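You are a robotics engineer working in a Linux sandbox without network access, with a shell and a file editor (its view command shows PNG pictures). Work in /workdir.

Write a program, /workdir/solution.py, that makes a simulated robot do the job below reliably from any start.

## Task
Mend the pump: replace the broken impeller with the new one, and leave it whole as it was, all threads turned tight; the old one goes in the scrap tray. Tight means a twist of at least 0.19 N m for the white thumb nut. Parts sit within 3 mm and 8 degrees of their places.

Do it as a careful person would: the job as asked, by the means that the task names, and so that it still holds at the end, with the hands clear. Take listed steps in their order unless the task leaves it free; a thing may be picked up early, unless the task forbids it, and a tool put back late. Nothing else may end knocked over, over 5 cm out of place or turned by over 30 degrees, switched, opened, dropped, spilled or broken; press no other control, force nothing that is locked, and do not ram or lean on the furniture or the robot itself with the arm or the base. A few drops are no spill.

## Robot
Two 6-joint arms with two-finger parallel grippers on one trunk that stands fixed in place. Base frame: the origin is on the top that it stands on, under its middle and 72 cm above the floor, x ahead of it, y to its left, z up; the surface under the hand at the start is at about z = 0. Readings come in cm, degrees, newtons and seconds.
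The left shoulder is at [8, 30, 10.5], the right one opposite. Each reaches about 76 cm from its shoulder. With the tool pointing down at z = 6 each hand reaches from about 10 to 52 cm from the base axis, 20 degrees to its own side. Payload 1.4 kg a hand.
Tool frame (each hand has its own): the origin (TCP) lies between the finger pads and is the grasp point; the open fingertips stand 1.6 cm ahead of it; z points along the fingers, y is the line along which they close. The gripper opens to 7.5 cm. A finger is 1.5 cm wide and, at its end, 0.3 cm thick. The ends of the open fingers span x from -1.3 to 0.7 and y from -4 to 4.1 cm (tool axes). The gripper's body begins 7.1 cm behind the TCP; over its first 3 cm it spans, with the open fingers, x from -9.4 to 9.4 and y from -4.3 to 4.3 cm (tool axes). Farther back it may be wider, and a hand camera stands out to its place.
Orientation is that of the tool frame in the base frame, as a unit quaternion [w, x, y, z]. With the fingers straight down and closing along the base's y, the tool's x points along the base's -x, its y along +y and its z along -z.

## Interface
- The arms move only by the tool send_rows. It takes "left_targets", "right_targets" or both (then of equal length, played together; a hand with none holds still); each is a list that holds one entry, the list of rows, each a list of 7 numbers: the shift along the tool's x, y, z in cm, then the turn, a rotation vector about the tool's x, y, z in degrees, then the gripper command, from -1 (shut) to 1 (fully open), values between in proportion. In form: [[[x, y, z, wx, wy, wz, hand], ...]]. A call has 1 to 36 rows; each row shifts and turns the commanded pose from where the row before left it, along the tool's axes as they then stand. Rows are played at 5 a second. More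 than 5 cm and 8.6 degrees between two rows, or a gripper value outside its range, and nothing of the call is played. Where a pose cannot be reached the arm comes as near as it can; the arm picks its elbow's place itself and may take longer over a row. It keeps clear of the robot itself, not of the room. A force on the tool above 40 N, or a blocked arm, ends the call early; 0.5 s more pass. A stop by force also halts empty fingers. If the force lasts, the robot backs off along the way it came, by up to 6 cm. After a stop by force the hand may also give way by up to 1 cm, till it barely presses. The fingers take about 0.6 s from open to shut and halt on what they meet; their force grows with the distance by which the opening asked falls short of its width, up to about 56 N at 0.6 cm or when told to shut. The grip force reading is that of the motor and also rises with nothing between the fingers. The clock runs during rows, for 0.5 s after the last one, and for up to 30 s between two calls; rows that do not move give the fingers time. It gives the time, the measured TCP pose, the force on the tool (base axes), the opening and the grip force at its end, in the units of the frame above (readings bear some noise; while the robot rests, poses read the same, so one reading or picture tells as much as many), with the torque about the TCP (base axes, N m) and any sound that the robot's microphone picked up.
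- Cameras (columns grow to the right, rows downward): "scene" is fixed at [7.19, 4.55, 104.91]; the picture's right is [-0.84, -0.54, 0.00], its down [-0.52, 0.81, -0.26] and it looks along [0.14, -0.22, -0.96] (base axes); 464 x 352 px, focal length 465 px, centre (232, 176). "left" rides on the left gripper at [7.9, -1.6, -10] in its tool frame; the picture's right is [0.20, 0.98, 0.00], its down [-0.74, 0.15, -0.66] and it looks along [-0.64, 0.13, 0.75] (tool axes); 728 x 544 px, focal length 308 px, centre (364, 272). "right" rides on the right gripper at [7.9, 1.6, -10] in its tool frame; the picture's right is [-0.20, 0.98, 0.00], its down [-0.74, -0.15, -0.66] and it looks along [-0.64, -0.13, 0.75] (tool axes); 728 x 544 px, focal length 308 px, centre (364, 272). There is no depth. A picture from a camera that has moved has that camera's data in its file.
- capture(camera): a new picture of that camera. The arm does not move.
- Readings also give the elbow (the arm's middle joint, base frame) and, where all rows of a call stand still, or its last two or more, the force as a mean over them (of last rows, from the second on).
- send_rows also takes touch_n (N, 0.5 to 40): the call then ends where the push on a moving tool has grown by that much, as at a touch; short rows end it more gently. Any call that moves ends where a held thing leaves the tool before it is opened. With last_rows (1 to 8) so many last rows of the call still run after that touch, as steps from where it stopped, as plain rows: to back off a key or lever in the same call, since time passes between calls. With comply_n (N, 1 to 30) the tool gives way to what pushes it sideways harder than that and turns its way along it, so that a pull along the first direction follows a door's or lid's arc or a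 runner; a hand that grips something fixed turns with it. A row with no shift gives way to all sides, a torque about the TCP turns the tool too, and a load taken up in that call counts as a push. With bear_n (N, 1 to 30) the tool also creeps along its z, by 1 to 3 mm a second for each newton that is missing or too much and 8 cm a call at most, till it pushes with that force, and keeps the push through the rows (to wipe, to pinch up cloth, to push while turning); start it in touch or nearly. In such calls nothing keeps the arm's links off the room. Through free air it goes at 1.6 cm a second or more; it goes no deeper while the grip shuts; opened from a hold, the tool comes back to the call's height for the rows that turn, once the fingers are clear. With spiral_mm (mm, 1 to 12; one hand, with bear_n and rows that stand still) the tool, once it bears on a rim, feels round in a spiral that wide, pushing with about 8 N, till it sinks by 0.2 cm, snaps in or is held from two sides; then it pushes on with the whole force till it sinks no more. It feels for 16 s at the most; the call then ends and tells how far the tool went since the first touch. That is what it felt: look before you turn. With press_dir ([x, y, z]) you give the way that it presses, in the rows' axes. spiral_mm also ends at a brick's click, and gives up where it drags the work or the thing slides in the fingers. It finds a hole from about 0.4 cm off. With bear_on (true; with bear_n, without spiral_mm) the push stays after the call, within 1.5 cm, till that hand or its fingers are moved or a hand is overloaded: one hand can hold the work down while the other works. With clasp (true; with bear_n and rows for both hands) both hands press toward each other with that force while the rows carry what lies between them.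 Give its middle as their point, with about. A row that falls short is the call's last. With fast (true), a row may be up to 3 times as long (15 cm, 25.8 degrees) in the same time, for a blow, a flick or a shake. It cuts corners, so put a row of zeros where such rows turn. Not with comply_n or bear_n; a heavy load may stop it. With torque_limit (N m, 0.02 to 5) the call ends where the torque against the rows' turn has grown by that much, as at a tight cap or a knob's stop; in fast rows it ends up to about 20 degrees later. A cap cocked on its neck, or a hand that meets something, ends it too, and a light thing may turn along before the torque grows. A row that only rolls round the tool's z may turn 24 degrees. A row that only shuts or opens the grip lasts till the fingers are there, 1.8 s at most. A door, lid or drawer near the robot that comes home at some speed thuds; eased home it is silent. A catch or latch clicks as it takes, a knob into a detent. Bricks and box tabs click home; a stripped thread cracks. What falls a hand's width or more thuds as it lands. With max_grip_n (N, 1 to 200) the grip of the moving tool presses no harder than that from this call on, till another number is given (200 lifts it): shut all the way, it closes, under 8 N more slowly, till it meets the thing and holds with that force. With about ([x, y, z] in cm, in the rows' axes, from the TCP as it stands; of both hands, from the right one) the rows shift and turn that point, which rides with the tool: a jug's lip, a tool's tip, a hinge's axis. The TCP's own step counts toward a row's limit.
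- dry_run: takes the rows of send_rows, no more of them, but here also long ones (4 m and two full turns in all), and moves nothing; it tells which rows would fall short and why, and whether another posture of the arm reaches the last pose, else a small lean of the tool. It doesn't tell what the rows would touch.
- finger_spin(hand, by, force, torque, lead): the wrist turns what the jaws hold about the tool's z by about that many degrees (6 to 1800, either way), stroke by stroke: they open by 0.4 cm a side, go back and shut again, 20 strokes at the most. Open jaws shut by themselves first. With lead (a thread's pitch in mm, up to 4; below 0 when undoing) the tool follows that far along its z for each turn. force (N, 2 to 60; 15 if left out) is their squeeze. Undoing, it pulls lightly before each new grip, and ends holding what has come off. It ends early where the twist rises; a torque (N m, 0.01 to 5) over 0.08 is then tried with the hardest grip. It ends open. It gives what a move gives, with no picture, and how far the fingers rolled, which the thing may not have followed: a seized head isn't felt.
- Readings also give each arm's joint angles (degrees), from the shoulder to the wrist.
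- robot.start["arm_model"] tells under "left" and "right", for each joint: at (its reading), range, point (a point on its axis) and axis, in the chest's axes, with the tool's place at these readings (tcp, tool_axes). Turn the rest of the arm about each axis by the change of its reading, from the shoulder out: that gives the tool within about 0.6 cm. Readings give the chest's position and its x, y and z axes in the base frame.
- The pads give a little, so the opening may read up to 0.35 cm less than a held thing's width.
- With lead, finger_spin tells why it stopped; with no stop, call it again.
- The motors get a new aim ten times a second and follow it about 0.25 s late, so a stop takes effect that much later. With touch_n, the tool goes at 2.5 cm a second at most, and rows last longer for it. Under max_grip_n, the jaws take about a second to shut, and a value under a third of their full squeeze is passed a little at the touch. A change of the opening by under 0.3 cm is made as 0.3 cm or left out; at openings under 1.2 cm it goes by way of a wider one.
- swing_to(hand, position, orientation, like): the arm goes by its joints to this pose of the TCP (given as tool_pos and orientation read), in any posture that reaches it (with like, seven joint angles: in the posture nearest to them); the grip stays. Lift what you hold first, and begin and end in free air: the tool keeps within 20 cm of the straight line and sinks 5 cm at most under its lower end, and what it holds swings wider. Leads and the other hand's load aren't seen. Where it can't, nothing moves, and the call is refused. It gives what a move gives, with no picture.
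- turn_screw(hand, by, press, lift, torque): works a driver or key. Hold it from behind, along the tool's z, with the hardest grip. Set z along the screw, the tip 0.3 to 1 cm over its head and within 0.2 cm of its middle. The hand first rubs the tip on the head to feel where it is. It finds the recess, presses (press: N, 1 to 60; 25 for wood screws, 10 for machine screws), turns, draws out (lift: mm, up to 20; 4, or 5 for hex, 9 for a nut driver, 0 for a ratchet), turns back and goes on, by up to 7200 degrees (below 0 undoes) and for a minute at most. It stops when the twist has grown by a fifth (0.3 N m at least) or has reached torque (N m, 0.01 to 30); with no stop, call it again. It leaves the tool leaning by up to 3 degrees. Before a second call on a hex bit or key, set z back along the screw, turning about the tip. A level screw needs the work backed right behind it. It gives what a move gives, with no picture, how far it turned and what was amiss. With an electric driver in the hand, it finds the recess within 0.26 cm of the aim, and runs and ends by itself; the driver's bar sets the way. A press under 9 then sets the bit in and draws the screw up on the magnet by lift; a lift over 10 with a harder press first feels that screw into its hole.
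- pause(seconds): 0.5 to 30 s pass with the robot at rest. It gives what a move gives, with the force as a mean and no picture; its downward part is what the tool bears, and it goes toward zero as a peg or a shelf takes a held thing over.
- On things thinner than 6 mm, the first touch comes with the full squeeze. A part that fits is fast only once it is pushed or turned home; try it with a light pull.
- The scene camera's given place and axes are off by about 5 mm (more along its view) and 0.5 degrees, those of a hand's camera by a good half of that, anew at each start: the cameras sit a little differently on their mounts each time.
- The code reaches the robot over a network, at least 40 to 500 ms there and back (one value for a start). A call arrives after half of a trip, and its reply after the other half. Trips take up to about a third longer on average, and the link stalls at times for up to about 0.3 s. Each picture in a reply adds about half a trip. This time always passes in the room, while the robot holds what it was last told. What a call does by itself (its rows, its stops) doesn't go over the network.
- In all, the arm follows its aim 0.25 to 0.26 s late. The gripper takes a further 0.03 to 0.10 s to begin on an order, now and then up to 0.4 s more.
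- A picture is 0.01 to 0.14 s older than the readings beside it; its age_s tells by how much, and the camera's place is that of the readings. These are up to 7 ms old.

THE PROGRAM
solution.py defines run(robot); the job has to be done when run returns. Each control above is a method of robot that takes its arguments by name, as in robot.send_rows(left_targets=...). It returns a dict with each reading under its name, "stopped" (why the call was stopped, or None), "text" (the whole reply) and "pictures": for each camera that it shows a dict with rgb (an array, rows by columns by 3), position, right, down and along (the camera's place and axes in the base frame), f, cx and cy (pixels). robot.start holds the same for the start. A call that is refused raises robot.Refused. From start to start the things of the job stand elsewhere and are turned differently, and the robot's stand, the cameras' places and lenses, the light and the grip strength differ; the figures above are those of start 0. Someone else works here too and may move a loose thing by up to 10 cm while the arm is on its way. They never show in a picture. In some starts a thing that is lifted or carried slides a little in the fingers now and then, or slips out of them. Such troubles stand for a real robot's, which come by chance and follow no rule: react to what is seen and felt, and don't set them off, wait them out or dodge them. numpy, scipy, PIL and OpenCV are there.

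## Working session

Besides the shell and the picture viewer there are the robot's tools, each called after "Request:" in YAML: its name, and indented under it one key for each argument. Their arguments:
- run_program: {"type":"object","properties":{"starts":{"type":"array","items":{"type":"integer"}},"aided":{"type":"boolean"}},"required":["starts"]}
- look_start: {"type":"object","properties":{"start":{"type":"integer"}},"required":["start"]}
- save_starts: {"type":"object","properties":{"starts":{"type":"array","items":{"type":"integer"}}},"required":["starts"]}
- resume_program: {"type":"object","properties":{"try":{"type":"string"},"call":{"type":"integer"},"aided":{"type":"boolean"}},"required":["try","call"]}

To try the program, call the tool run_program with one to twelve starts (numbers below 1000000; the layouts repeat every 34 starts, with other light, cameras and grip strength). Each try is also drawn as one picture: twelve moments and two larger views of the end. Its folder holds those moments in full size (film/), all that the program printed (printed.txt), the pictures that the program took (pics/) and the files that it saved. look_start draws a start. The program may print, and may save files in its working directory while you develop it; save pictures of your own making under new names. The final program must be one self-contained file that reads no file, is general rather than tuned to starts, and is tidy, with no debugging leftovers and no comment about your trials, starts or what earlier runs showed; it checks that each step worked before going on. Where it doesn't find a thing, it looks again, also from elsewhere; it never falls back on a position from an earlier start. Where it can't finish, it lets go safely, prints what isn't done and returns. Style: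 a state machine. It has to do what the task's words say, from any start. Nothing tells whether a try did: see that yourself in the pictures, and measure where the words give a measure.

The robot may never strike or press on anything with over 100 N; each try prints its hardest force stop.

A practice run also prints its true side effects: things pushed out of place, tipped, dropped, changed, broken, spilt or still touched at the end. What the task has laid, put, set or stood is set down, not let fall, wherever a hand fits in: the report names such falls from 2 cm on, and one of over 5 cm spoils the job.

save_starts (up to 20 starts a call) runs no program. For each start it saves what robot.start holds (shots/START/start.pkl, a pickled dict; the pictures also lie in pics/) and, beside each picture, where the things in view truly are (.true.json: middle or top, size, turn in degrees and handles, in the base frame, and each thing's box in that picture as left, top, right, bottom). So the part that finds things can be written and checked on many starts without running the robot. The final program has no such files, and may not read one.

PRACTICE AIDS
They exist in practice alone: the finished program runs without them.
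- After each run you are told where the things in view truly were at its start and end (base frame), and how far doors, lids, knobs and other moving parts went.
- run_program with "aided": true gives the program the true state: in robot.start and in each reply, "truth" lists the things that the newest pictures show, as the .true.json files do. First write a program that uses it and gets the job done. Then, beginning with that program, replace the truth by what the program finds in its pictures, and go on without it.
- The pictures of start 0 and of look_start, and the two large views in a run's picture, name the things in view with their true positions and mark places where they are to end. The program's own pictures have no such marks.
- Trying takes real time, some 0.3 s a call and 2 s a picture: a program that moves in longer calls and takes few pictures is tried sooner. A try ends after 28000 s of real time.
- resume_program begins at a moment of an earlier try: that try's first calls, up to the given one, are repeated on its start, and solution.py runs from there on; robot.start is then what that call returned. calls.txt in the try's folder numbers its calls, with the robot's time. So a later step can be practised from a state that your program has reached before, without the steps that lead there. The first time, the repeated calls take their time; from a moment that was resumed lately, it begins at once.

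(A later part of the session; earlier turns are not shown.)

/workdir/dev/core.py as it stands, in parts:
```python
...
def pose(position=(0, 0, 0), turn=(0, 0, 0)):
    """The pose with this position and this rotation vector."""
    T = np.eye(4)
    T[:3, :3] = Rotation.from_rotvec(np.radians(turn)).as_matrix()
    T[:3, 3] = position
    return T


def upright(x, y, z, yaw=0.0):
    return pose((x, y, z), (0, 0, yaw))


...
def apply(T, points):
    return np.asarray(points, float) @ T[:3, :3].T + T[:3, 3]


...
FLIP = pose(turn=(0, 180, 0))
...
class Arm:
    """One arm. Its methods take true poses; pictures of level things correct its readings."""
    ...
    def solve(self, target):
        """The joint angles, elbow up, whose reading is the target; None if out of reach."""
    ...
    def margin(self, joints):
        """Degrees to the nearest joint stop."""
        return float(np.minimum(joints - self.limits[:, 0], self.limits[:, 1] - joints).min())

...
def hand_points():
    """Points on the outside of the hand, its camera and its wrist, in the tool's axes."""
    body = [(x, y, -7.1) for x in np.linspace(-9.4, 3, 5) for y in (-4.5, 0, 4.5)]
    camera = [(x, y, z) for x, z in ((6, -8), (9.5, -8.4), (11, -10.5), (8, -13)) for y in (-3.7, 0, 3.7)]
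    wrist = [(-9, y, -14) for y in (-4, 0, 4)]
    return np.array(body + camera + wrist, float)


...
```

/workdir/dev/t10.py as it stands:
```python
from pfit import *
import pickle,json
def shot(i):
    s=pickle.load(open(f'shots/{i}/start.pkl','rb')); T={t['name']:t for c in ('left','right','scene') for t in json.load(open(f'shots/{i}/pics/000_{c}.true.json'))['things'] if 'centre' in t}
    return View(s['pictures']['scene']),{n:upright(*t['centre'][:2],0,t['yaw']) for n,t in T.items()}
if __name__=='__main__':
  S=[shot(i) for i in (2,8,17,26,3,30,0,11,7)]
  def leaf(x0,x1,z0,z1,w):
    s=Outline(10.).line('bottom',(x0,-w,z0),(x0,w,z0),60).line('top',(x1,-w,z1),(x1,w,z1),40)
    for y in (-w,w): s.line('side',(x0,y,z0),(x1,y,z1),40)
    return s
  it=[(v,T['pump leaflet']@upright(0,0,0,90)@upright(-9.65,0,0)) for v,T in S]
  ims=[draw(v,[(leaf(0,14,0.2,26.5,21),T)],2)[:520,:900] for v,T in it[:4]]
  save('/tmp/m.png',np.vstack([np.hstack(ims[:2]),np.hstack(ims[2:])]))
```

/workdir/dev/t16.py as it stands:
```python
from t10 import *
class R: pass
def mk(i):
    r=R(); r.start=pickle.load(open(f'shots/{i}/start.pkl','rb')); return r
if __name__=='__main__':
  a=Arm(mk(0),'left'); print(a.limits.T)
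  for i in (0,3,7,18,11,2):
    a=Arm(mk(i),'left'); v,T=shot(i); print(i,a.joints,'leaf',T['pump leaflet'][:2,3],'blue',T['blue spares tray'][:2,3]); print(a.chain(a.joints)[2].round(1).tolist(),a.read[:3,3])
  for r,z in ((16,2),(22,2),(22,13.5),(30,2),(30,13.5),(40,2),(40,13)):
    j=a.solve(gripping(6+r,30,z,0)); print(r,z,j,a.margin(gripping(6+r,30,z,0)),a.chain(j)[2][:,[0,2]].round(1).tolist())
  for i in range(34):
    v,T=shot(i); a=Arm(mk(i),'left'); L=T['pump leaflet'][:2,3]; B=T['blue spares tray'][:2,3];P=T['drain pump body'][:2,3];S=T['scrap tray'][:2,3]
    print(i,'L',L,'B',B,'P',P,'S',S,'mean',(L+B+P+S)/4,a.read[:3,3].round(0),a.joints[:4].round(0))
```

```bash
cd /workdir; cut -c1-300 runs/018_start7/log.txt; cat dev/show.py
```

```text
== fit_new_impeller #185 t=582.0
  #188 see new impeller 0.75 n=155 (20.72 -0.71 0.35 | 0.1 0.2 -52.9) | new[21.3,-1.1,1.5]y-113t0
  #190 see new impeller 0.79 n=151 (20.75 -0.43 0.18 | 0.2 0.2 -52.9) | new[21.3,-1.1,1.5]y-113t0
  #193 t=601.1 shut (20.96 -0.24 1.63 | -0.1 -0.1 51.6) lag=[-0.29  0.   -0.01] F=[-1.3 -4.5 -0.6] Tz=0.0 gap=1.62   | new[21.3,-1.1,1.5]y-113t0
  #196 see load 0.64 n=118 (25.72 -4.81 13.05 | -0.0 -0.8 -58.9) | new[25.8,-5.5,14.4]y-119t1
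  #196   firm (0.47, 0.46, array([-0.06,  0.21, -0.05, -0.6 , -0.26,  0.16]))
  #198 see load 0.54 n=120 (29.37 -14.21 13.00 | 0.6 -2.2 -68.1) | body[29.8,-14.3,5.2]y-126t0 new[29.4,-14.6,14.4]y-126t1
  #198   firm (0.44, 0.47, array([-0.06,  0.06, -0.02, -1.62, -1.24,  1.9 ]))
  #198 see pump 0.70 n=224 (29.94 -13.82 0.10 | 0.1 0.1 -126.9) | body[29.8,-14.3,5.2]y-126t0 new[29.4,-14.6,14.4]y-126t1
  #203 see load 0.61 n=115 (29.96 -13.85 10.84 | -2.0 2.1 -64.9) | body[29.8,-14.3,5.2]y-126t0 new[30.1,-14.3,12.3]y-125t2
  #203   firm (0.46, 0.49, array([-0.08,  0.  ,  0.15,  0.02,  0.82,  1.26]))
  #203 see pump 0.75 n=212 (29.81 -13.70 0.02 | 0.1 0.1 -126.6) | body[29.8,-14.3,5.2]y-126t0 new[30.1,-14.3,12.3]y-125t2
  #203 lined (array([ 0.17,  0.07,  4.32, -2.71, -0.98,  1.64]), 618.7)
  #208 see load 0.62 n=115 (29.79 -13.69 10.63 | -0.2 0.2 -66.0) | body[29.8,-14.3,5.2]y-126t0 new[29.8,-14.2,12.0]y-126t1
  #208   firm (0.49, 0.49, array([-0.05,  0.02,  0.05, -1.2 , -0.69,  1.29]))
  #208 see pump 0.74 n=211 (29.87 -13.73 0.12 | 0.1 0.2 -126.8) | body[29.8,-14.3,5.2]y-126t0 new[29.8,-14.2,12.0]y-126t1
  #208 lined (array([-0.09, -0.08,  4.01, -0.24, -0.12,  0.73]), 626.7)
  #210 see load 0.64 n=115 (29.79 -13.67 10.71 | 0.8 -0.2 -66.9) | body[29.8,-14.3,5.2]y-126t0 new[29.8,-14.1,12.0]y-127t1
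  #210   firm (0.47, 0.48, array([-0.04,  0.01,  0.06, -1.29, -0.55,  1.44]))
  #210 see pump 0.78 n=211 (29.88 -13.78 0.11 | 0.2 0.2 -127.0) | body[29.8,-14.3,5.2]y-126t0 new[29.8,-14.1,12.0]y-127t1
  #210 lined (array([-0.17, -0.06,  4.1 ,  0.49,  0.69,  0.11]), 629.6)
  #215 see load 0.59 n=119 (29.80 -13.75 10.76 | 1.5 -1.8 -68.8) | body[29.8,-14.3,5.2]y-126t0 new[29.8,-14.2,12.2]y-127t1
  #215   firm (0.46, 0.48, array([-0.07, -0.02,  0.17,  0.1 ,  0.82,  1.96]))
  #215 see pump 0.74 n=210 (29.91 -13.80 0.08 | -0.0 0.1 -126.9) | body[29.8,-14.3,5.2]y-126t0 new[29.8,-14.2,12.2]y-127t1
  #215 lined (array([-0.1 , -0.11,  4.18,  2.24,  0.68, -1.92]), 637.7)
  #216 t=641.2 press (29.72 -13.99 11.27 | 0.2 0.0 36.3) lag=[0. 0. 0.] F=[1.  0.7 1.1] Tz=0.02 gap=1.62   | body[29.8,-14.3,5.2]y-126t0 new[29.7,-14.3,11.1]y-127t0
  #216 height 3.15
  #217 t=645.4 press (29.78 -13.93 8.05 | 0.3 -0.2 36.2) lag=[0. 0. 0.] F=[-0.5  0.8 10.3] Tz=-0.01 gap=1.62   | body[29.8,-14.3,5.2]y-126t0 new[29.8,-14.3,8.0]y-127t1
  #217 height -0.07
  #219 see pump 0.83 n=212 (29.84 -13.71 0.08 | -0.0 0.2 -126.8) | body[29.8,-14.3,5.2]y-126t0 new[29.8,-14.3,8.0]y-127t0
  #219 see seated 0.77 n=153 (29.83 -13.69 6.59 | -0.1 -0.1 -126.9) | body[29.8,-14.3,5.2]y-126t0 new[29.8,-14.3,8.0]y-127t0
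  #219 proud [ 0.   -0.04  0.01  0.12 -0.02 -0.12]
== fit_cap #219 t=648.9
  #222 see cap 0.65 n=54 (39.30 -41.65 -0.25 | -2.0 -0.5 -179.7) | cap[39.6,-41.3,0.8]y180t0
  #224 see cap 0.70 n=54 (40.00 -41.98 -1.00 | 0.7 -4.0 -179.8) | cap[39.6,-41.3,0.8]y180t0
  #231 t=674.2 shut (39.09 -42.10 -0.41 | -0.2 1.3 -19.5) lag=[ 1.87 -0.69 -0.21] F=[-8.   3.4 17.6] Tz=-0.06 gap=1.55   | cap[39.5,-41.7,0.8]y176t0
  #234 see load 0.74 n=31 (29.41 -13.86 13.08 | -1.8 0.2 -126.2) | body[29.8,-14.3,5.2]y-126t0 new[29.8,-14.3,8.0]y-127t0 cap[29.9,-14.0,13.8]y-131t1
  #234 slid (0.48, 0.65, array([ 0.65, -0.22,  0.39,  0.86, -1.68, -0.  ]))
fit_cap: the cap has slid in the fingers
Not done: fit_cap
# show.py out file:shape ... draws the saved fit (P) on saved views
from lib import *
import sys,glob
B=Bench()
def shape(n):
    b=Bench()
    if n.startswith('pump'):
        for p in b.parts: p.fitted=False
        for ch in n[4:]:
            {'c':b.cover,'1':b.nuts[0],'2':b.nuts[1],'3':b.nuts[2],'k':b.cap,'i':b.new}[ch].fitted=True
        return b.pump_outline()
    return dict(nut=B.nuts[0].outline,cap=B.cap.outline,cover=B.cover.outline,new=B.new.outline,old=B.old.outline,blue=B.spares.outline,red=B.scrap.outline,none=Outline().ring('a',(0,0,0),0.01,1))[n]
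def pic(spec,sc=1):
    f,n,*box=spec.split(':'); f=sorted(glob.glob(f))[0]; v,d=loadv(f)
    im=draw(v,[(shape(n),d['P'])] if d['P'] is not None else [],sc if not box else 3)
    if box:
        h=int(box[0]); c=v.project(apply(d['P'],shape(n).middle)).astype(int); c=np.clip(c,h,v.size-h)*3
        im=im[c[1]-3*h:c[1]+3*h,c[0]-3*h:c[0]+3*h]; im=cv2.resize(im,(544,544),interpolation=cv2.INTER_AREA)
        im=np.pad(im,((0,0),(92,92),(0,0)))
    im=np.ascontiguousarray(im); cv2.putText(im,f.split('runs/')[-1],(5,15),0,0.5,(0,255,0),1); return im
if __name__=='__main__':
    ims=[pic(s) for s in sys.argv[2:]]; c=int(sys.argv[1])
    while len(ims)%c: ims.append(0*ims[0])
    save('/tmp/m.png',np.vstack([np.hstack(ims[i:i+c]) for i in range(0,len(ims),c)]))
```

```bash
cd /workdir && python3 dev/show.py 2 "runs/018_start7/v222*.pkl:cap:60" "runs/018_start7/v224*.pkl:cap:80" "runs/018_start7/v234*load*.pkl:cap:100" "runs/018_start7/v215*load*.pkl:new:160"
```

```text
(no output)
```

View /tmp/m.png

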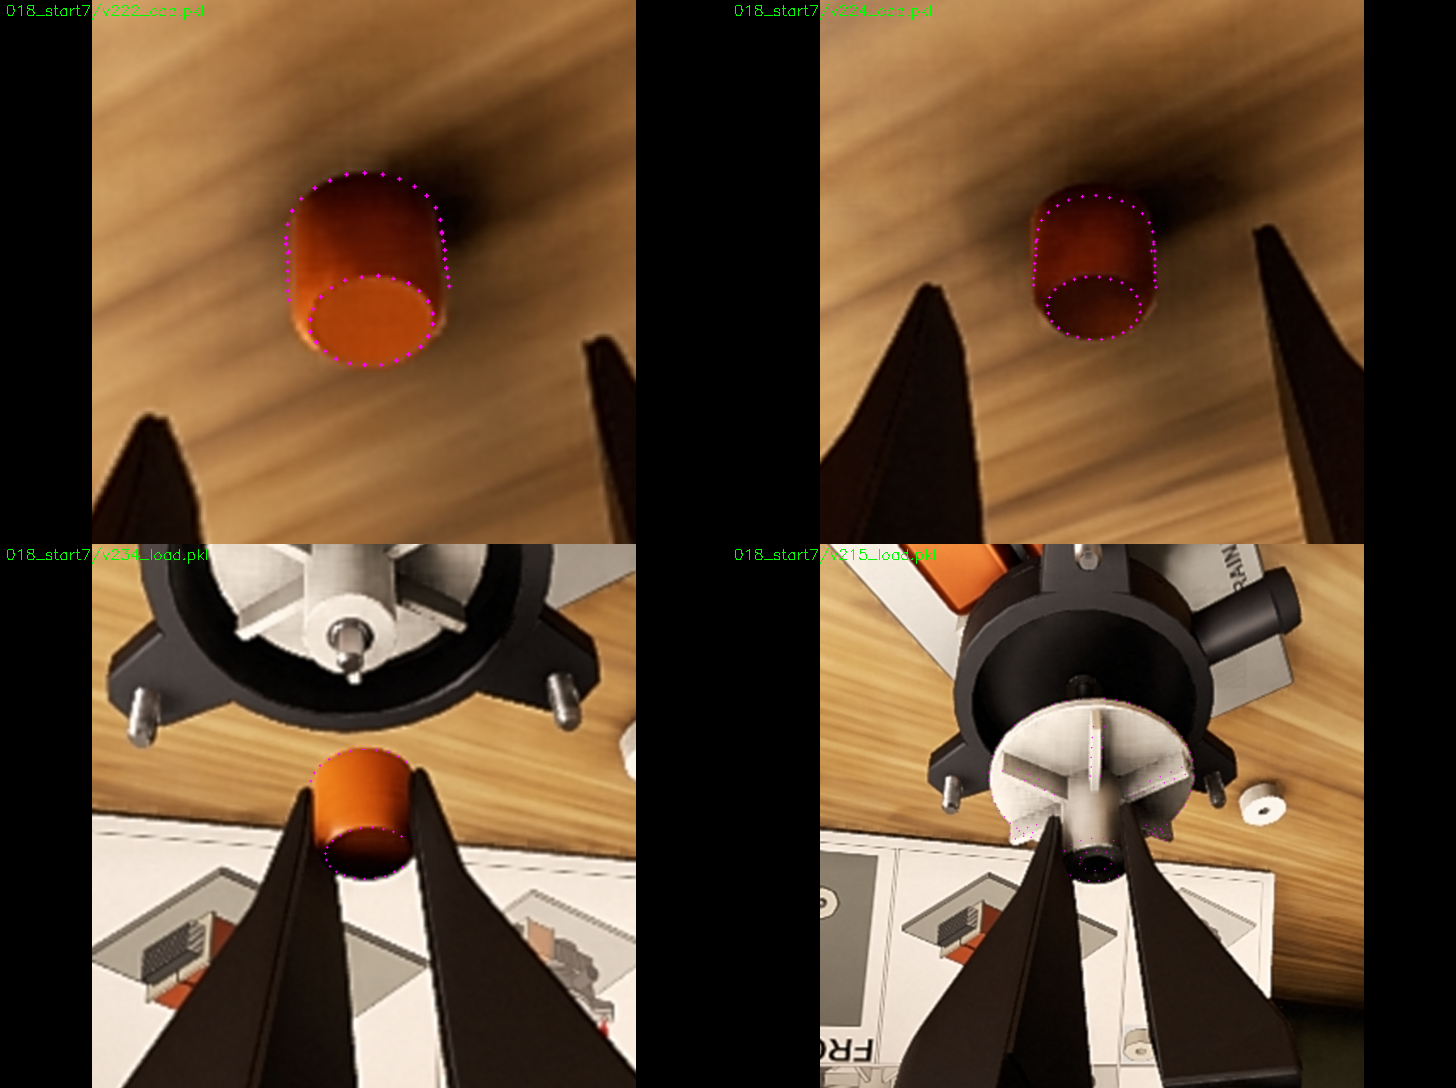

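```bash
cd /workdir
grep -h -A1 -B3 "drawn" runs/017_*/log.txt | grep -E "drawn" | cut -c1-260; cat > /tmp/lean.py <<'E'
import sys; sys.path.insert(0,'dev')
from t16 import *
r=mk(3); a=Arm(r,'right'); print(a.limits.T)
def leaning(t):
    c,s=np.cos(np.radians(t)),np.sin(np.radians(t))
    return pose((-0.1*c-1.1*s,0,1.6*c+max(0.6*s,-0.45*s)),(0,-t,0))@FLIP
print(leaning(15)[:3,3])
H=hand_points()
for t in range(-45,50,5): print(t,round(apply(leaning(t),H)[:,2].min(),1),end='; ')
print()
for rr in (14,18,22,26,30,34,38,42,46):
    o=[]
    for roll in (0,30,60,90,110):
        ok=[]
        for t in range(-45,50,5):
            good=True
            for z in (0.3,3):
                j=a.solve(upright(6+rr,-30,z,roll)@leaning(t)); good&= j is not None and a.margin(j)>3
            if good: ok.append(t)
        o.append((min(ok),max(ok)) if ok else None)
    print(rr,o)
E
python3 /tmp/lean.py; ls dev; cat dev/mont.py
```

```text
  #136 t=482.2 drawn (32.29 -6.44 10.35 | -0.2 -0.2 41.9) lag=[-0.01 -0.12  0.09] F=[-0.5 -1.  -2.3] Tz=0.06 gap=3.41   | body[32.4,-6.5,5.2]y-49t0 cover[33.1,-5.7,11.0]y-50t0 cap[32.4,-6.5,10.3]y-49t0
  #152 t=517.3 drawn (32.43 -6.55 11.09 | 0.5 -0.0 41.7) lag=[-0.16 -0.14  0.11] F=[ 0.3  1.6 -0.9] Tz=-0.02 gap=1.58  {'heard': 'pop'} | body[32.4,-6.5,5.2]y-49t0 cap[32.5,-6.4,11.2]y-49t0 bro[32.4,-6.5,8.0]y-49t0
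  #168 t=552.2 drawn (32.29 -6.61 9.46 | -0.3 -0.1 41.9) lag=[-0.11  0.02  0.03] F=[-1.6 -1.4 -1.9] Tz=0.03 gap=1.71   | body[32.4,-6.5,5.2]y-49t0 bro[32.4,-6.5,9.0]y-48t0
  #134 t=395.6 drawn (15.68 2.07 10.29 | -0.3 0.2 -70.7) lag=[-0.   -0.01  0.14] F=[-1.2  0.4 -2.2] Tz=0.04 gap=3.31   | body[14.9,2.2,5.2]y-85t0 cover[16.1,2.4,10.9]y-85t0 cap[14.9,2.2,10.3]y-85t0
  #150 t=422.3 drawn (15.57 1.99 10.94 | -0.5 -0.1 -71.2) lag=[0.12 0.06 0.19] F=[ 0.2 -0.3 -2.4] Tz=0.03 gap=1.54  {'heard': 'pop'} | body[14.9,2.2,5.2]y-85t0 cap[15.0,2.2,11.1]y-85t0 bro[14.9,2.2,8.0]y-85t0
  #166 t=449.8 drawn (15.46 2.07 9.06 | -0.3 0.0 -71.3) lag=[ 0.19 -0.02  0.33] F=[-0.1  1.  -2. ] Tz=-0.03 gap=1.62   | body[14.9,2.2,5.2]y-85t0 bro[15.0,2.2,8.8]y-87t0
  #146 t=495.3 drawn (29.49 -13.98 10.30 | -0.0 -0.4 34.2) lag=[ 0.06 -0.17  0.11] F=[ 1.9  0.2 -1.2] Tz=0.02 gap=3.37   | body[29.8,-14.3,5.2]y-126t0 cover[30.8,-14.9,11.0]y-126t0 cap[29.8,-14.3,10.3]y-126t0
  #162 t=530.1 drawn (29.71 -13.95 11.06 | 0.4 -0.2 34.3) lag=[-0.28 -0.06  0.06] F=[-0.3 -0.9 -1.6] Tz=0.01 gap=1.52  {'heard': 'pop'} | body[29.8,-14.3,5.2]y-126t0 cap[30.0,-14.1,11.4]y-127t0 bro[29.8,-14.3,8.0]y-126t0
  #178 t=565.3 drawn (29.56 -14.11 9.32 | 0.1 0.3 34.1) lag=[-0.07 -0.02  0.07] F=[-3.6 -2.3 -1.7] Tz=0.04 gap=1.58   | body[29.8,-14.3,5.2]y-126t0 bro[29.9,-14.2,9.1]y-123t1
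  #120 t=383.0 drawn (23.46 18.98 10.34 | -0.2 -0.3 -31.6) lag=[-0.08  0.15  0.07] F=[ 0.   0.2 -2.2] Tz=-0.01 gap=3.38   | body[24.1,19.6,5.2]y-26t0 cover[24.7,20.5,11.0]y-25t0 cap[24.1,19.6,10.3]y-26t0
  #136 t=411.5 drawn (23.46 19.10 10.96 | -0.2 -0.8 -32.2) lag=[-0.12 -0.04  0.16] F=[ 0.9 -2.  -0.3] Tz=0.03 gap=1.58  {'heard': 'pop'} | body[24.1,19.6,5.2]y-26t0 cap[24.3,19.5,11.2]y-25t1 bro[24.1,19.6,8.0]y-26t0
  #151 t=438.0 drawn (23.35 19.08 9.21 | -0.2 -0.1 -32.4) lag=[-0.05  0.03  0.21] F=[-0.8  1.3 -2. ] Tz=0.0 gap=1.67   | body[24.1,19.6,5.2]y-26t0 bro[24.2,19.6,8.8]y-25t0
[[-148.  -88.    2.  -88.    2. -118.]
 [ 173.  118.  175.   88.  178.  118.]]
[-0.38  0.    1.7 ]
-45 -0.2; -40 0.9; -35 2.0; -30 3.1; -25 4.1; -20 5.1; -15 6.1; -10 7.0; -5 7.9; 0 8.7; 5 8.5; 10 8.2; 15 7.4; 20 6.4; 25 5.3; 30 4.2; 35 3.1; 40 1.9; 45 0.8; 
14 [(-45, 45), (-45, 45), (-45, 45), (-45, 30), (-45, 15)]
18 [(-35, 45), (-40, 45), (-45, 45), (-45, 35), (-45, 15)]
22 [(-30, 45), (-35, 45), (-45, 45), (-45, 35), (-45, 15)]
26 [(-25, 45), (-30, 45), (-40, 45), (-45, 40), (-45, 15)]
30 [(-20, 45), (-20, 45), (-35, 45), (-45, 45), (-45, 20)]
34 [(-15, 45), (-15, 45), (-30, 45), (-45, 45), (-45, 20)]
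38 [(-10, 45), (-10, 45), (-20, 45), (-45, 45), (-45, 20)]
42 [(0, 45), (-5, 45), (-10, 45), (-45, 45), (-45, 20)]
46 [(5, 45), (5, 45), (0, 45), (-35, 35), (-45, 15)]
base.py
blob.py
core.py
ed.py
hook.py
lib.py
mont.py
one.py
ortho.py
pfit.py
res.py
show.py
t1.py
t10.py
t11.py
t12.py
t13.py
t14.py
t15.py
t16.py
t17.py
t18.py
t19.py
t2.py
t20.py
t21.py
t3.py
t4.py
t5.py
t6.py
t7.py
t8.py
t9.py
vis0.py
x1.py
x2.py
x3.py
x4.py
x5.py
x6.py
x7.py
xa.py
xc.py
import sys
from PIL import Image, ImageDraw
# usage: mont.py out cols scale  file[:l,t,r,b][:rot] ...
out,cols,sc=sys.argv[1],int(sys.argv[2]),float(sys.argv[3])
ims=[]
for a in sys.argv[4:]:
    p=a.split(':'); im=Image.open(p[0]).convert('RGB')
    if len(p)>1 and p[1]: im=im.crop(tuple(map(int,p[1].split(','))))
    if len(p)>2: im=im.rotate(int(p[2]))
    im=im.resize((int(im.width*sc),int(im.height*sc)),Image.LANCZOS)
    ImageDraw.Draw(im).text((3,3),p[0].split('/')[-1][:14],fill=(255,0,255))
    ims.append(im)
w=max(i.width for i in ims);h=max(i.height for i in ims)
W=Image.new('RGB',(w*cols,h*((len(ims)+cols-1)//cols)))
for j,im in enumerate(ims): W.paste(im,((j%cols)*w,(j//cols)*h))
W.save(out)
```

```bash
cd /workdir && python3 dev/mont.py /tmp/m.png 7 0.45 $(for i in $(ls shots | sort -n | head -56); do ls shots/$i/pics/*scene.png | head -1; done)
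```

```text
(no output)
```

View /tmp/m.png

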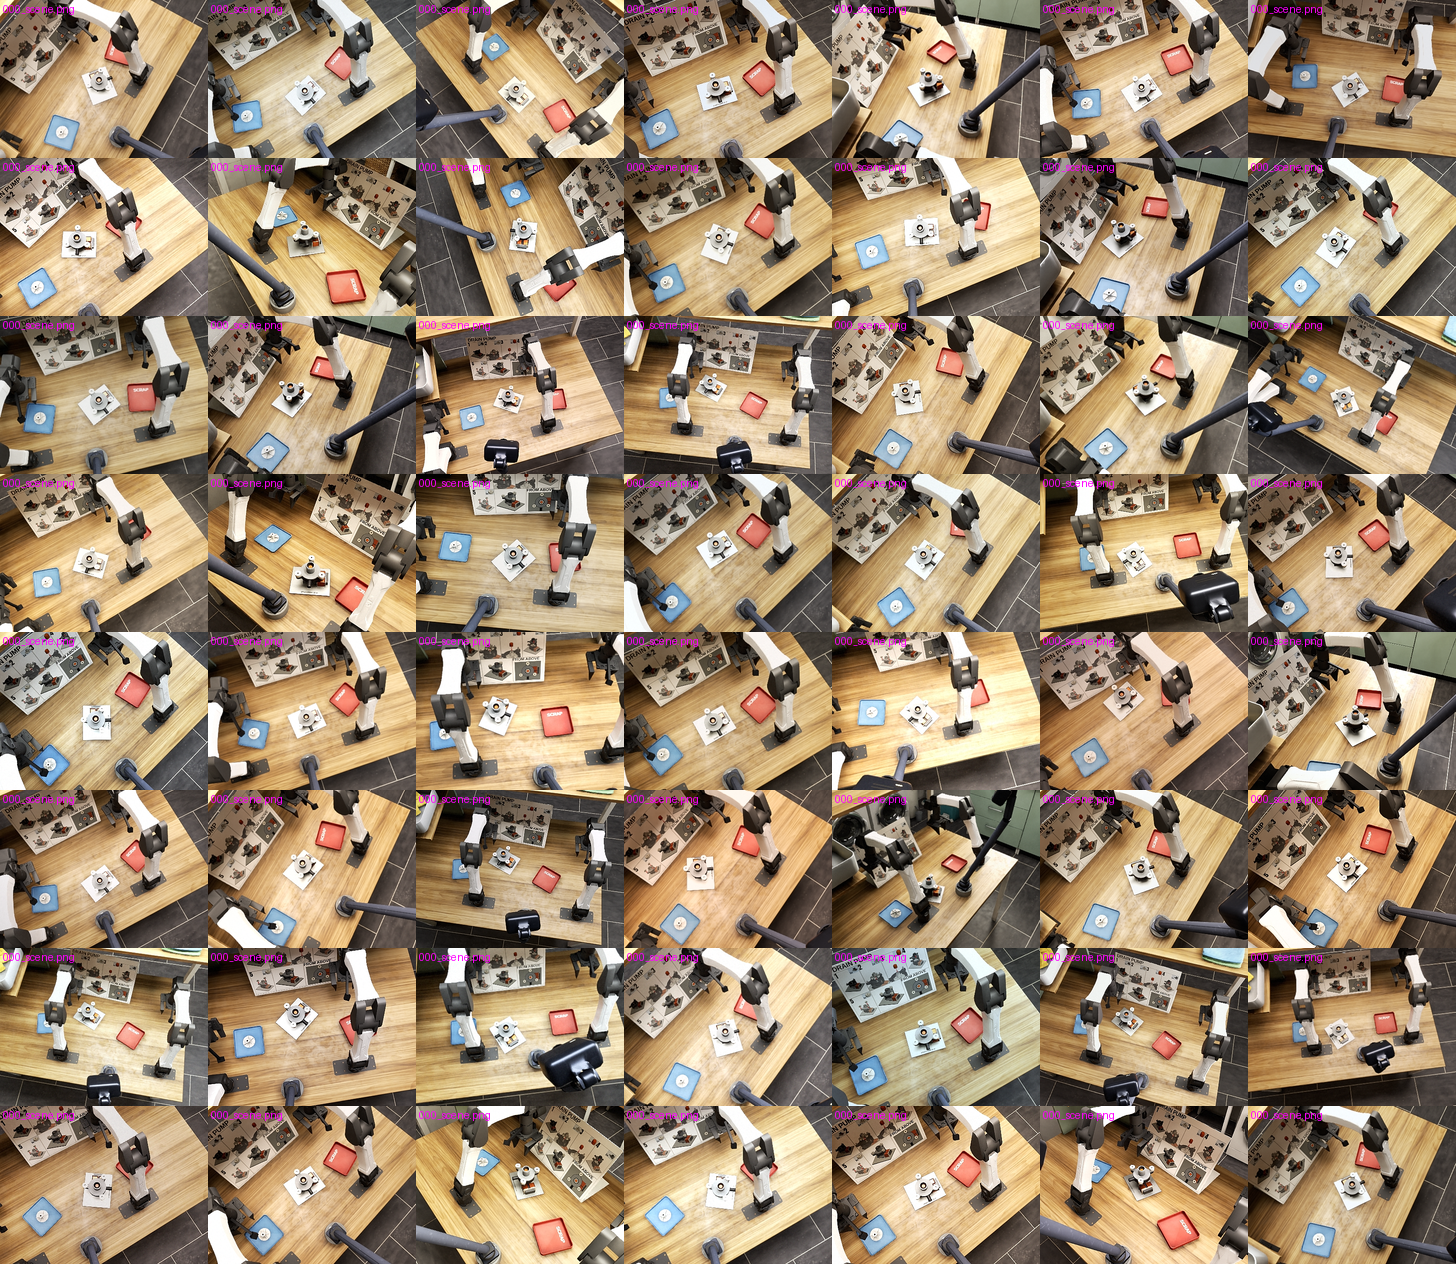

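```bash
cd /workdir && grep -h -B1 "proud" runs/017_*/log.txt | grep -v "^--" | cut -c1-200; grep -h -B1 "hues" runs/017_*/log.txt | grep -v "^--" | sed -E 's/array|dtype=float32//g' | awk '/see/{n=$3" "$4; for(i=4;i<8;i++) if($i ~ /^n=/) s=$(i-1)} /hues/{print n,s,$0}' | tr -s ' ' | sort | awk 'NR%3==0' | cut -c1-100; grep -h -E "heard|sound" runs/017_*/log.txt | sed -E 's/.*(\{.*\}).*/\1/' | sort | uniq -c
```

```text
  #210 see seated 0.80 n=155 (32.39 -6.73 6.72 | -0.3 0.2 -47.0) | body[32.4,-6.5,5.2]y-49t0 new[32.4,-6.5,8.0]y-166t0
  #210 proud [ 0.01  0.03  0.   -0.3  -0.07  3.3 ]
  #229 see seated 0.80 n=54 (32.24 -6.59 9.67 | -0.1 -0.2 -50.2) | body[32.4,-6.5,5.2]y-49t0 new[32.4,-6.5,8.0]y-166t0 cap[32.4,-6.5,10.3]y-52t0
  #229 proud [ 0.01 -0.    0.    0.09 -0.21  0.  ]
  #219 see seated 0.78 n=151 (15.68 2.05 6.54 | 0.3 -0.1 -84.5) | body[14.9,2.2,5.2]y-85t0 new[15.0,2.3,8.0]y-144t0
  #219 proud [-0.02  0.05 -0.06  0.08  0.32  0.63]
  #213 see seated 0.84 n=153 (29.45 -14.08 6.66 | -0.1 0.1 -126.7) | body[29.8,-14.3,5.2]y-126t0 new[29.9,-14.2,8.0]y-126t0
  #213 proud [-0.01 -0.02  0.06  0.   -0.15 -0.08]
  #236 see seated 0.87 n=54 (29.45 -14.05 9.59 | -0.1 0.0 -126.4) | body[29.8,-14.3,5.2]y-126t0 new[29.9,-14.2,8.0]y-126t0 cap[29.8,-14.3,10.3]y-128t0
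  #236 proud [-0.01 -0.03  0.03  0.01 -0.06 -0.  ]
  #260 see seated 0.82 n=186 (29.45 -13.95 7.95 | 0.1 -0.3 -126.4) | body[29.8,-14.3,5.2]y-126t0 new[29.9,-14.2,8.0]y-126t0 cover[30.7,-14.8,10.0]y-126t0 cap[29.8,-14.3,10.3]y-128t0
  #260 proud [-0.   -0.01  0.01  0.19  0.26  0.12]
  #309 see seated 0.85 n=60 (33.87 -17.33 8.39 | 0.1 -0.0 -126.1) | nut[34.2,-17.5,9.2]y-120t0
  #309 proud [-0.   -0.01 -0.05 -0.    0.07 -0.  ]
  #177 see seated 0.76 n=154 (23.31 19.12 6.73 | -0.1 0.0 -26.8) | body[24.1,19.6,5.2]y-26t0 new[24.2,19.6,8.0]y-146t0
  #177 proud [-0.01  0.01  0.05 -0.14 -0.05 -0.28]
  #199 see seated 0.96 n=54 (23.34 19.16 9.66 | 0.0 0.2 -26.5) | body[24.1,19.6,5.2]y-26t0 new[24.2,19.6,8.0]y-146t0 cap[24.1,19.6,10.3]y-27t0
  #199 proud [-0.01  0.01 -0.02 -0.04  0.16 -0.  ]
  #224 see seated 0.78 n=179 (23.42 18.88 7.96 | -0.1 -0.1 -26.8) | body[24.1,19.6,5.2]y-26t0 new[24.2,19.6,8.0]y-146t0 cover[24.6,20.4,10.0]y-26t0 cap[24.1,19.6,10.3]y-27t0
  #224 proud [ 0.01 -0.01 -0.01 -0.03 -0.13 -0.09]
  #286 see seated 0.64 n=59 (25.90 24.13 8.60 | 0.1 0.2 -27.9) | nut[26.7,24.5,9.2]y-31t0
  #286 proud [-0.01  0.02 -0.   -0.01  0.22  0.  ]
  #347 see seated 0.56 n=59 (17.88 18.55 8.74 | -0.0 -0.0 -27.4) | nut[18.8,19.2,9.2]y130t0
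  #347 proud [-0.01  0.03 -0.06 -0.02 -0.02 -0.  ]
  #407 see seated 0.62 n=60 (26.43 14.57 8.44 | -0.0 0.0 -26.8) | nut[27.2,15.1,9.2]y-19t0
  #407 proud [ 0.    0.02 -0.03 -0.04  0.02  0.  ]
cap 0.65 0.65 #222 hues [([ 1.02, -0.6 ], ), ([ 0.39, -0.57], )]
cap 0.70 0.70 #186 hues [([ 0.93, -1.24], ), ([ 0.4 , -0.68], )]
cap 0.72 0.72 #213 hues [([ 0.6, -1.3], ), ([ 0.35, -0.6 ], )]
cover 0.83 0.83 #234 hues [([ 0.06, -0.09], ), ([ 0.18, -0.46], )]
cover 0.89 0.89 #232 hues [([ 0.02, -0.06], ), ([ 0.23, -0.54], )]
cover 0.90 0.90 #204 hues [([ 0.06, -0.14], ), ([ 0.22, -0.51], )]
cover 0.97 0.97 #143 hues [([ 0.02, -0.05], ), ([ 0.25, -0.54], )]
new impeller 0.68 #23 hues [([ 0.07, -0.1 ], ), ([-0.28, 0.19], )]
new impeller 0.70 #46 hues [([ 0.11, -0.15], ), ([ 0.22, -0.37], )]
new impeller 0.73 #23 hues [([ 0.13, -0.16], ), ([-0.21, 0.17], )]
new impeller 0.75 #203 hues [([ 0.05, -0.02], ), ([-0.28, 0.25], )]
new impeller 0.77 #25 hues [([ 0.06, -0.1 ], ), ([-0.27, 0.2 ], )]
old impeller 0.64 #189 hues [([ 0.26, -0.4 ], ), ([ 0.16, -0.35], )]
old impeller 0.77 #199 hues [([ 0.26, -0.37], ), ([ 0.77, -0.1 ], )]
old impeller 0.91 #173 hues [([ 0.41, -0.46], ), ([ 0.21, -0.29], )]
search 0.74 0.74 #32 hues [([ 0.08, -0.1 ], ), ([-0.22, 0.2 ], )]
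search 0.80 0.80 #182 hues [([ 0.42, -1.16], ), ([ 0.28, -0.57], )]
thumb nut 0.77 #289 hues [([ 0.08, -0.18], ), ([ 0.31, -0.51], )]
thumb nut 0.80 #111 hues [([ 0.11, -0.24], ), ([ 0.32, -0.51], )]
thumb nut 0.80 #47 hues [([ 0.13, -0.26], ), ([ 0.33, -0.56], )]
thumb nut 0.83 #45 hues [([ 0.19, -0.35], ), ([ 0.33, -0.56], )]
thumb nut 0.85 #68 hues [([ 0.19, -0.29], ), ([ 0.33, -0.46], )]
thumb nut 0.88 #125 hues [([-0.01, 0.04], ), ([ 0.29, -0.42], )]
thumb nut 0.92 #265 hues [([ 0.08, -0.11], ), ([ 0.37, -0.55], )]
thumb nut 0.93 #263 hues [([ 0.06, -0.09], ), ([ 0.34, -0.54], )]
      4 {'heard': 'pop'}
      3 {'heard': 'snap'}
```

```bash
cd /workdir && awk '/== screw_on_nut/{c++} c==1' runs/017_start8/log.txt | cut -c1-250; cat dev/ed.py
```

```text
== screw_on_nut #224 t=586.3
  #227 see thumb nut 1 0.78 n=60 (22.74 4.98 -0.17 | -0.0 -0.1 -16.9) | nut[24.0,5.6,0.8]y-84t0
  #227    hues [array([ 0.16, -0.3 ], dtype=float32), array([ 0.36, -0.56], dtype=float32)]
  #229 see thumb nut 1 0.73 n=60 (22.67 4.98 -0.15 | 0.0 -0.2 -16.9) | nut[24.0,5.6,0.8]y-84t0
  #229    hues [array([ 0.17, -0.36], dtype=float32), array([ 0.36, -0.58], dtype=float32)]
  #232 t=598.8 shut (22.61 5.01 0.17 | 0.2 0.1 -6.1) lag=[0.69 0.12 0.04] F=[0.  1.1 3.4] Tz=-0.07 gap=2.33   | nut[24.0,5.6,0.8]y-84t0
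  #235 see load 0.67 n=39 (25.78 23.61 12.70 | 0.3 2.2 -26.1) | nut[26.5,23.8,13.4]y-93t0
  #235 see pump 0.83 n=202 (23.49 19.28 0.06 | 0.2 -0.5 -26.7) | body[24.1,19.6,5.2]y-26t0 new[24.2,19.6,8.0]y-146t0 cover[24.6,20.4,10.0]y-26t0 cap[24.1,19.6,10.3]y-27t0
  #240 see load 0.79 n=39 (25.80 24.18 9.63 | 0.7 -0.0 50.9) | nut[26.7,24.3,10.4]y-16t1
  #240 see pump 0.81 n=155 (23.24 19.58 -0.02 | 1.0 -0.4 -26.7) | body[24.1,19.6,5.2]y-26t0 new[24.2,19.6,8.0]y-146t0 cover[24.6,20.4,10.0]y-26t0 cap[24.1,19.6,10.3]y-27t0
  #240 lined (array([ 0.02, -0.29,  1.12,  0.41, -0.4 , -0.  ]), 611.9)
  #247 see load 0.87 n=39 (25.64 24.46 9.63 | 0.7 -0.2 50.9) | nut[26.5,24.6,10.3]y-16t1
  #247 see pump 0.76 n=153 (23.25 19.54 0.02 | 0.8 -0.4 -26.7) | body[24.1,19.6,5.2]y-26t0 new[24.2,19.6,8.0]y-146t0 cover[24.6,20.4,10.0]y-26t0 cap[24.1,19.6,10.3]y-27t0
  #247 lined (array([ 0.12,  0.06,  1.09,  0.26, -0.64, -0.02]), 621.0)
  #250 see load 0.85 n=39 (25.63 24.36 9.64 | 0.5 -0.2 50.8) | nut[26.5,24.5,10.3]y-16t1
  #250 see pump 0.78 n=156 (23.24 19.53 0.03 | 0.8 -0.3 -26.8) | body[24.1,19.6,5.2]y-26t0 new[24.2,19.6,8.0]y-146t0 cover[24.6,20.4,10.0]y-26t0 cap[24.1,19.6,10.3]y-27t0
  #250 lined (array([ 0.07, -0.  ,  1.06,  0.17, -0.5 ,  0.1 ]), 624.2)
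  #251 t=626.6 lower (25.55 24.17 9.45 | 0.4 -0.4 61.4) lag=[0. 0. 0.] F=[-2.6  1.6  0.6] Tz=0.01 gap=2.33 stopped in row 7 (left hand): the force on the tool changed by as much  | nut[26.5,24.5,9.8]y-15t0
  #251 height 0.56
  #252 t=630.5 started (25.69 24.25 9.34 | -0.1 0.2 -106.8) lag=[-0.03  0.07 -0.1 ] F=[-2.2 -0.1  3.5] Tz=0.05 gap=2.33   | nut[26.5,24.5,9.8]y177t0
  #253 t=632.1 pull (25.74 24.29 9.46 | -0.1 0.6 -108.2) lag=[-0.07  0.07  0.32] F=[ -3.2  -0.4 -13.1] Tz=0.0 gap=2.33   | nut[26.5,24.5,9.8]y176t0
  #255 see pump 0.67 n=207 (23.25 19.33 0.10 | -0.3 0.2 -26.8) | body[24.2,19.6,5.2]y-26t0 new[24.2,19.6,8.0]y-146t0 cover[24.7,20.5,10.0]y-26t0
  #257 t=641.0 stroke (25.79 24.25 9.28 | 0.1 0.2 -105.5) lag=[-0.09 -0.02  0.11] F=[-1.9 -2.   0.9] Tz=0.08 gap=2.36   | nut[26.6,24.5,9.8]y8t0
  #259 t=647.9 stroke (25.80 24.33 9.24 | 0.4 -0.0 -105.3) lag=[-0.09 -0.09  0.09] F=[-2.4 -1.1 -0.1] Tz=0.11 gap=2.36   | nut[26.6,24.5,9.7]y-159t0
  #261 t=655.3 stroke (25.82 24.33 9.20 | 0.4 0.1 -105.3) lag=[-0.12 -0.09  0.09] F=[-1.8 -1.4  0. ] Tz=0.11 gap=2.33   | nut[26.6,24.5,9.7]y32t0
  #262 see pump 0.62 n=209 (23.28 19.29 0.12 | -0.4 0.1 -27.1) | body[24.2,19.6,5.2]y-26t0 new[24.2,19.6,8.0]y-146t0 cover[24.7,20.5,10.0]y-26t0
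  #264 t=662.4 stroke (25.80 24.25 9.15 | 0.5 0.0 -105.1) lag=[-0.06 -0.05  0.11] F=[-2.7  0.2  0.4] Tz=0.08 gap=2.39   | nut[26.6,24.5,9.6]y-135t0
  #266 t=669.7 stroke (25.84 24.34 9.15 | 0.8 -0.2 -105.3) lag=[-0.1  -0.14  0.07] F=[-0.5  0.2  0.5] Tz=0.06 gap=2.33   | nut[26.6,24.5,9.6]y59t0
  #268 t=677.0 stroke (25.86 24.24 9.08 | 0.6 -0.2 -105.3) lag=[-0.1  -0.04  0.09] F=[-1.4 -0.3 -0.6] Tz=0.1 gap=2.39   | nut[26.6,24.5,9.5]y-109t0
  #269 see pump 0.69 n=211 (23.28 19.27 0.13 | 0.4 -0.4 -27.5) | body[24.2,19.6,5.2]y-26t0 new[24.3,19.7,8.0]y-146t0 cover[24.7,20.5,10.0]y-26t0
  #271 t=684.7 stroke (25.90 24.43 9.04 | 1.5 -0.2 -105.1) lag=[-0.2  -0.4   0.08] F=[-3.8 -0.3  0.3] Tz=0.04 gap=2.36   | nut[26.6,24.5,9.5]y85t0
  #273 t=691.6 stroke (25.91 24.44 8.99 | 1.4 -0.4 -105.1) lag=[-0.2  -0.41  0.09] F=[-1.8 -0.4 -0.1] Tz=0.09 gap=2.36   | nut[26.7,24.5,9.4]y-84t0
  #275 t=699.4 stroke (25.93 24.48 8.98 | 1.4 -0.5 -105.0) lag=[-0.23 -0.45  0.05] F=[ 0.9 -0.7  0.1] Tz=0.07 gap=2.39   | nut[26.7,24.5,9.4]y109t0
  #276 see pump 0.72 n=210 (23.29 19.32 0.15 | -0.3 -0.0 -27.5) | body[24.3,19.7,5.2]y-26t0 new[24.3,19.7,8.0]y-146t0 cover[24.8,20.6,10.0]y-27t0
  #278 t=708.9 stroke (25.92 24.34 8.89 | 0.7 0.0 -105.6) lag=[-0.15 -0.14  0.12] F=[-2.7  1.8  0.6] Tz=0.06 gap=2.33   | nut[26.7,24.5,9.3]y-59t0
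  #280 t=718.4 stroke (25.96 24.35 8.85 | 0.6 -0.3 -105.3) lag=[-0.18 -0.15  0.11] F=[ 0.7 -1.7 -0.4] Tz=0.07 gap=2.39   | nut[26.7,24.5,9.3]y133t0
  #282 t=727.8 stroke (25.91 24.33 8.84 | 0.6 -0.1 -101.4) lag=[0. 0. 0.] F=[4.  1.  2.3] Tz=-0.27 gap=2.33 stopped in row 23 (left hand): the torque grew by the amount asked; th  | nut[26.7,24.5,9.3]y-28t0
  #283 t=731.4 stroke (25.66 24.22 8.87 | 0.2 0.1 3.7) lag=[ 0.11 -0.02  0.05] F=[ 0.1 -0.5  0.4] Tz=0.24 gap=2.39   | nut[26.7,24.5,9.3]y-28t0
  #284 t=732.6 twist (25.66 24.21 8.88 | 0.3 0.2 0.7) lag=[ 0.11 -0.01  0.05] F=[ 1.4 -0.3  2.2] Tz=0.41 gap=2.39   | nut[26.7,24.5,9.3]y-31t0
  #286 see pump 0.69 n=235 (23.42 19.39 0.11 | 0.3 -0.3 -27.9) | body[24.3,19.7,5.2]y-27t0 new[24.3,19.7,8.0]y-147t0 cover[24.8,20.6,10.0]y-27t0 cap[24.3,19.7,10.3]y-28t0
  #286 see seated 0.64 n=59 (25.90 24.13 8.60 | 0.1 0.2 -27.9) | nut[26.7,24.5,9.2]y-31t0
  #286 proud [-0.01  0.02 -0.   -0.01  0.22  0.  ]
def sub(f,a,b):
    f='/workdir/src/'+f+'.py' if '/' not in f else f
    s=open(f).read(); assert s.count(a)==1,(f,s.count(a),a); open(f,'w').write(s.replace(a,b))
def cut(f,a,b,new):
    f='/workdir/src/'+f+'.py' if '/' not in f else f
    s=open(f).read(); assert s.count(a)==1,(f,s.count(a),a); i=s.index(a); j=s.index(b,i+1) if b else len(s); open(f,'w').write(s[:i]+new+s[j:])
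```

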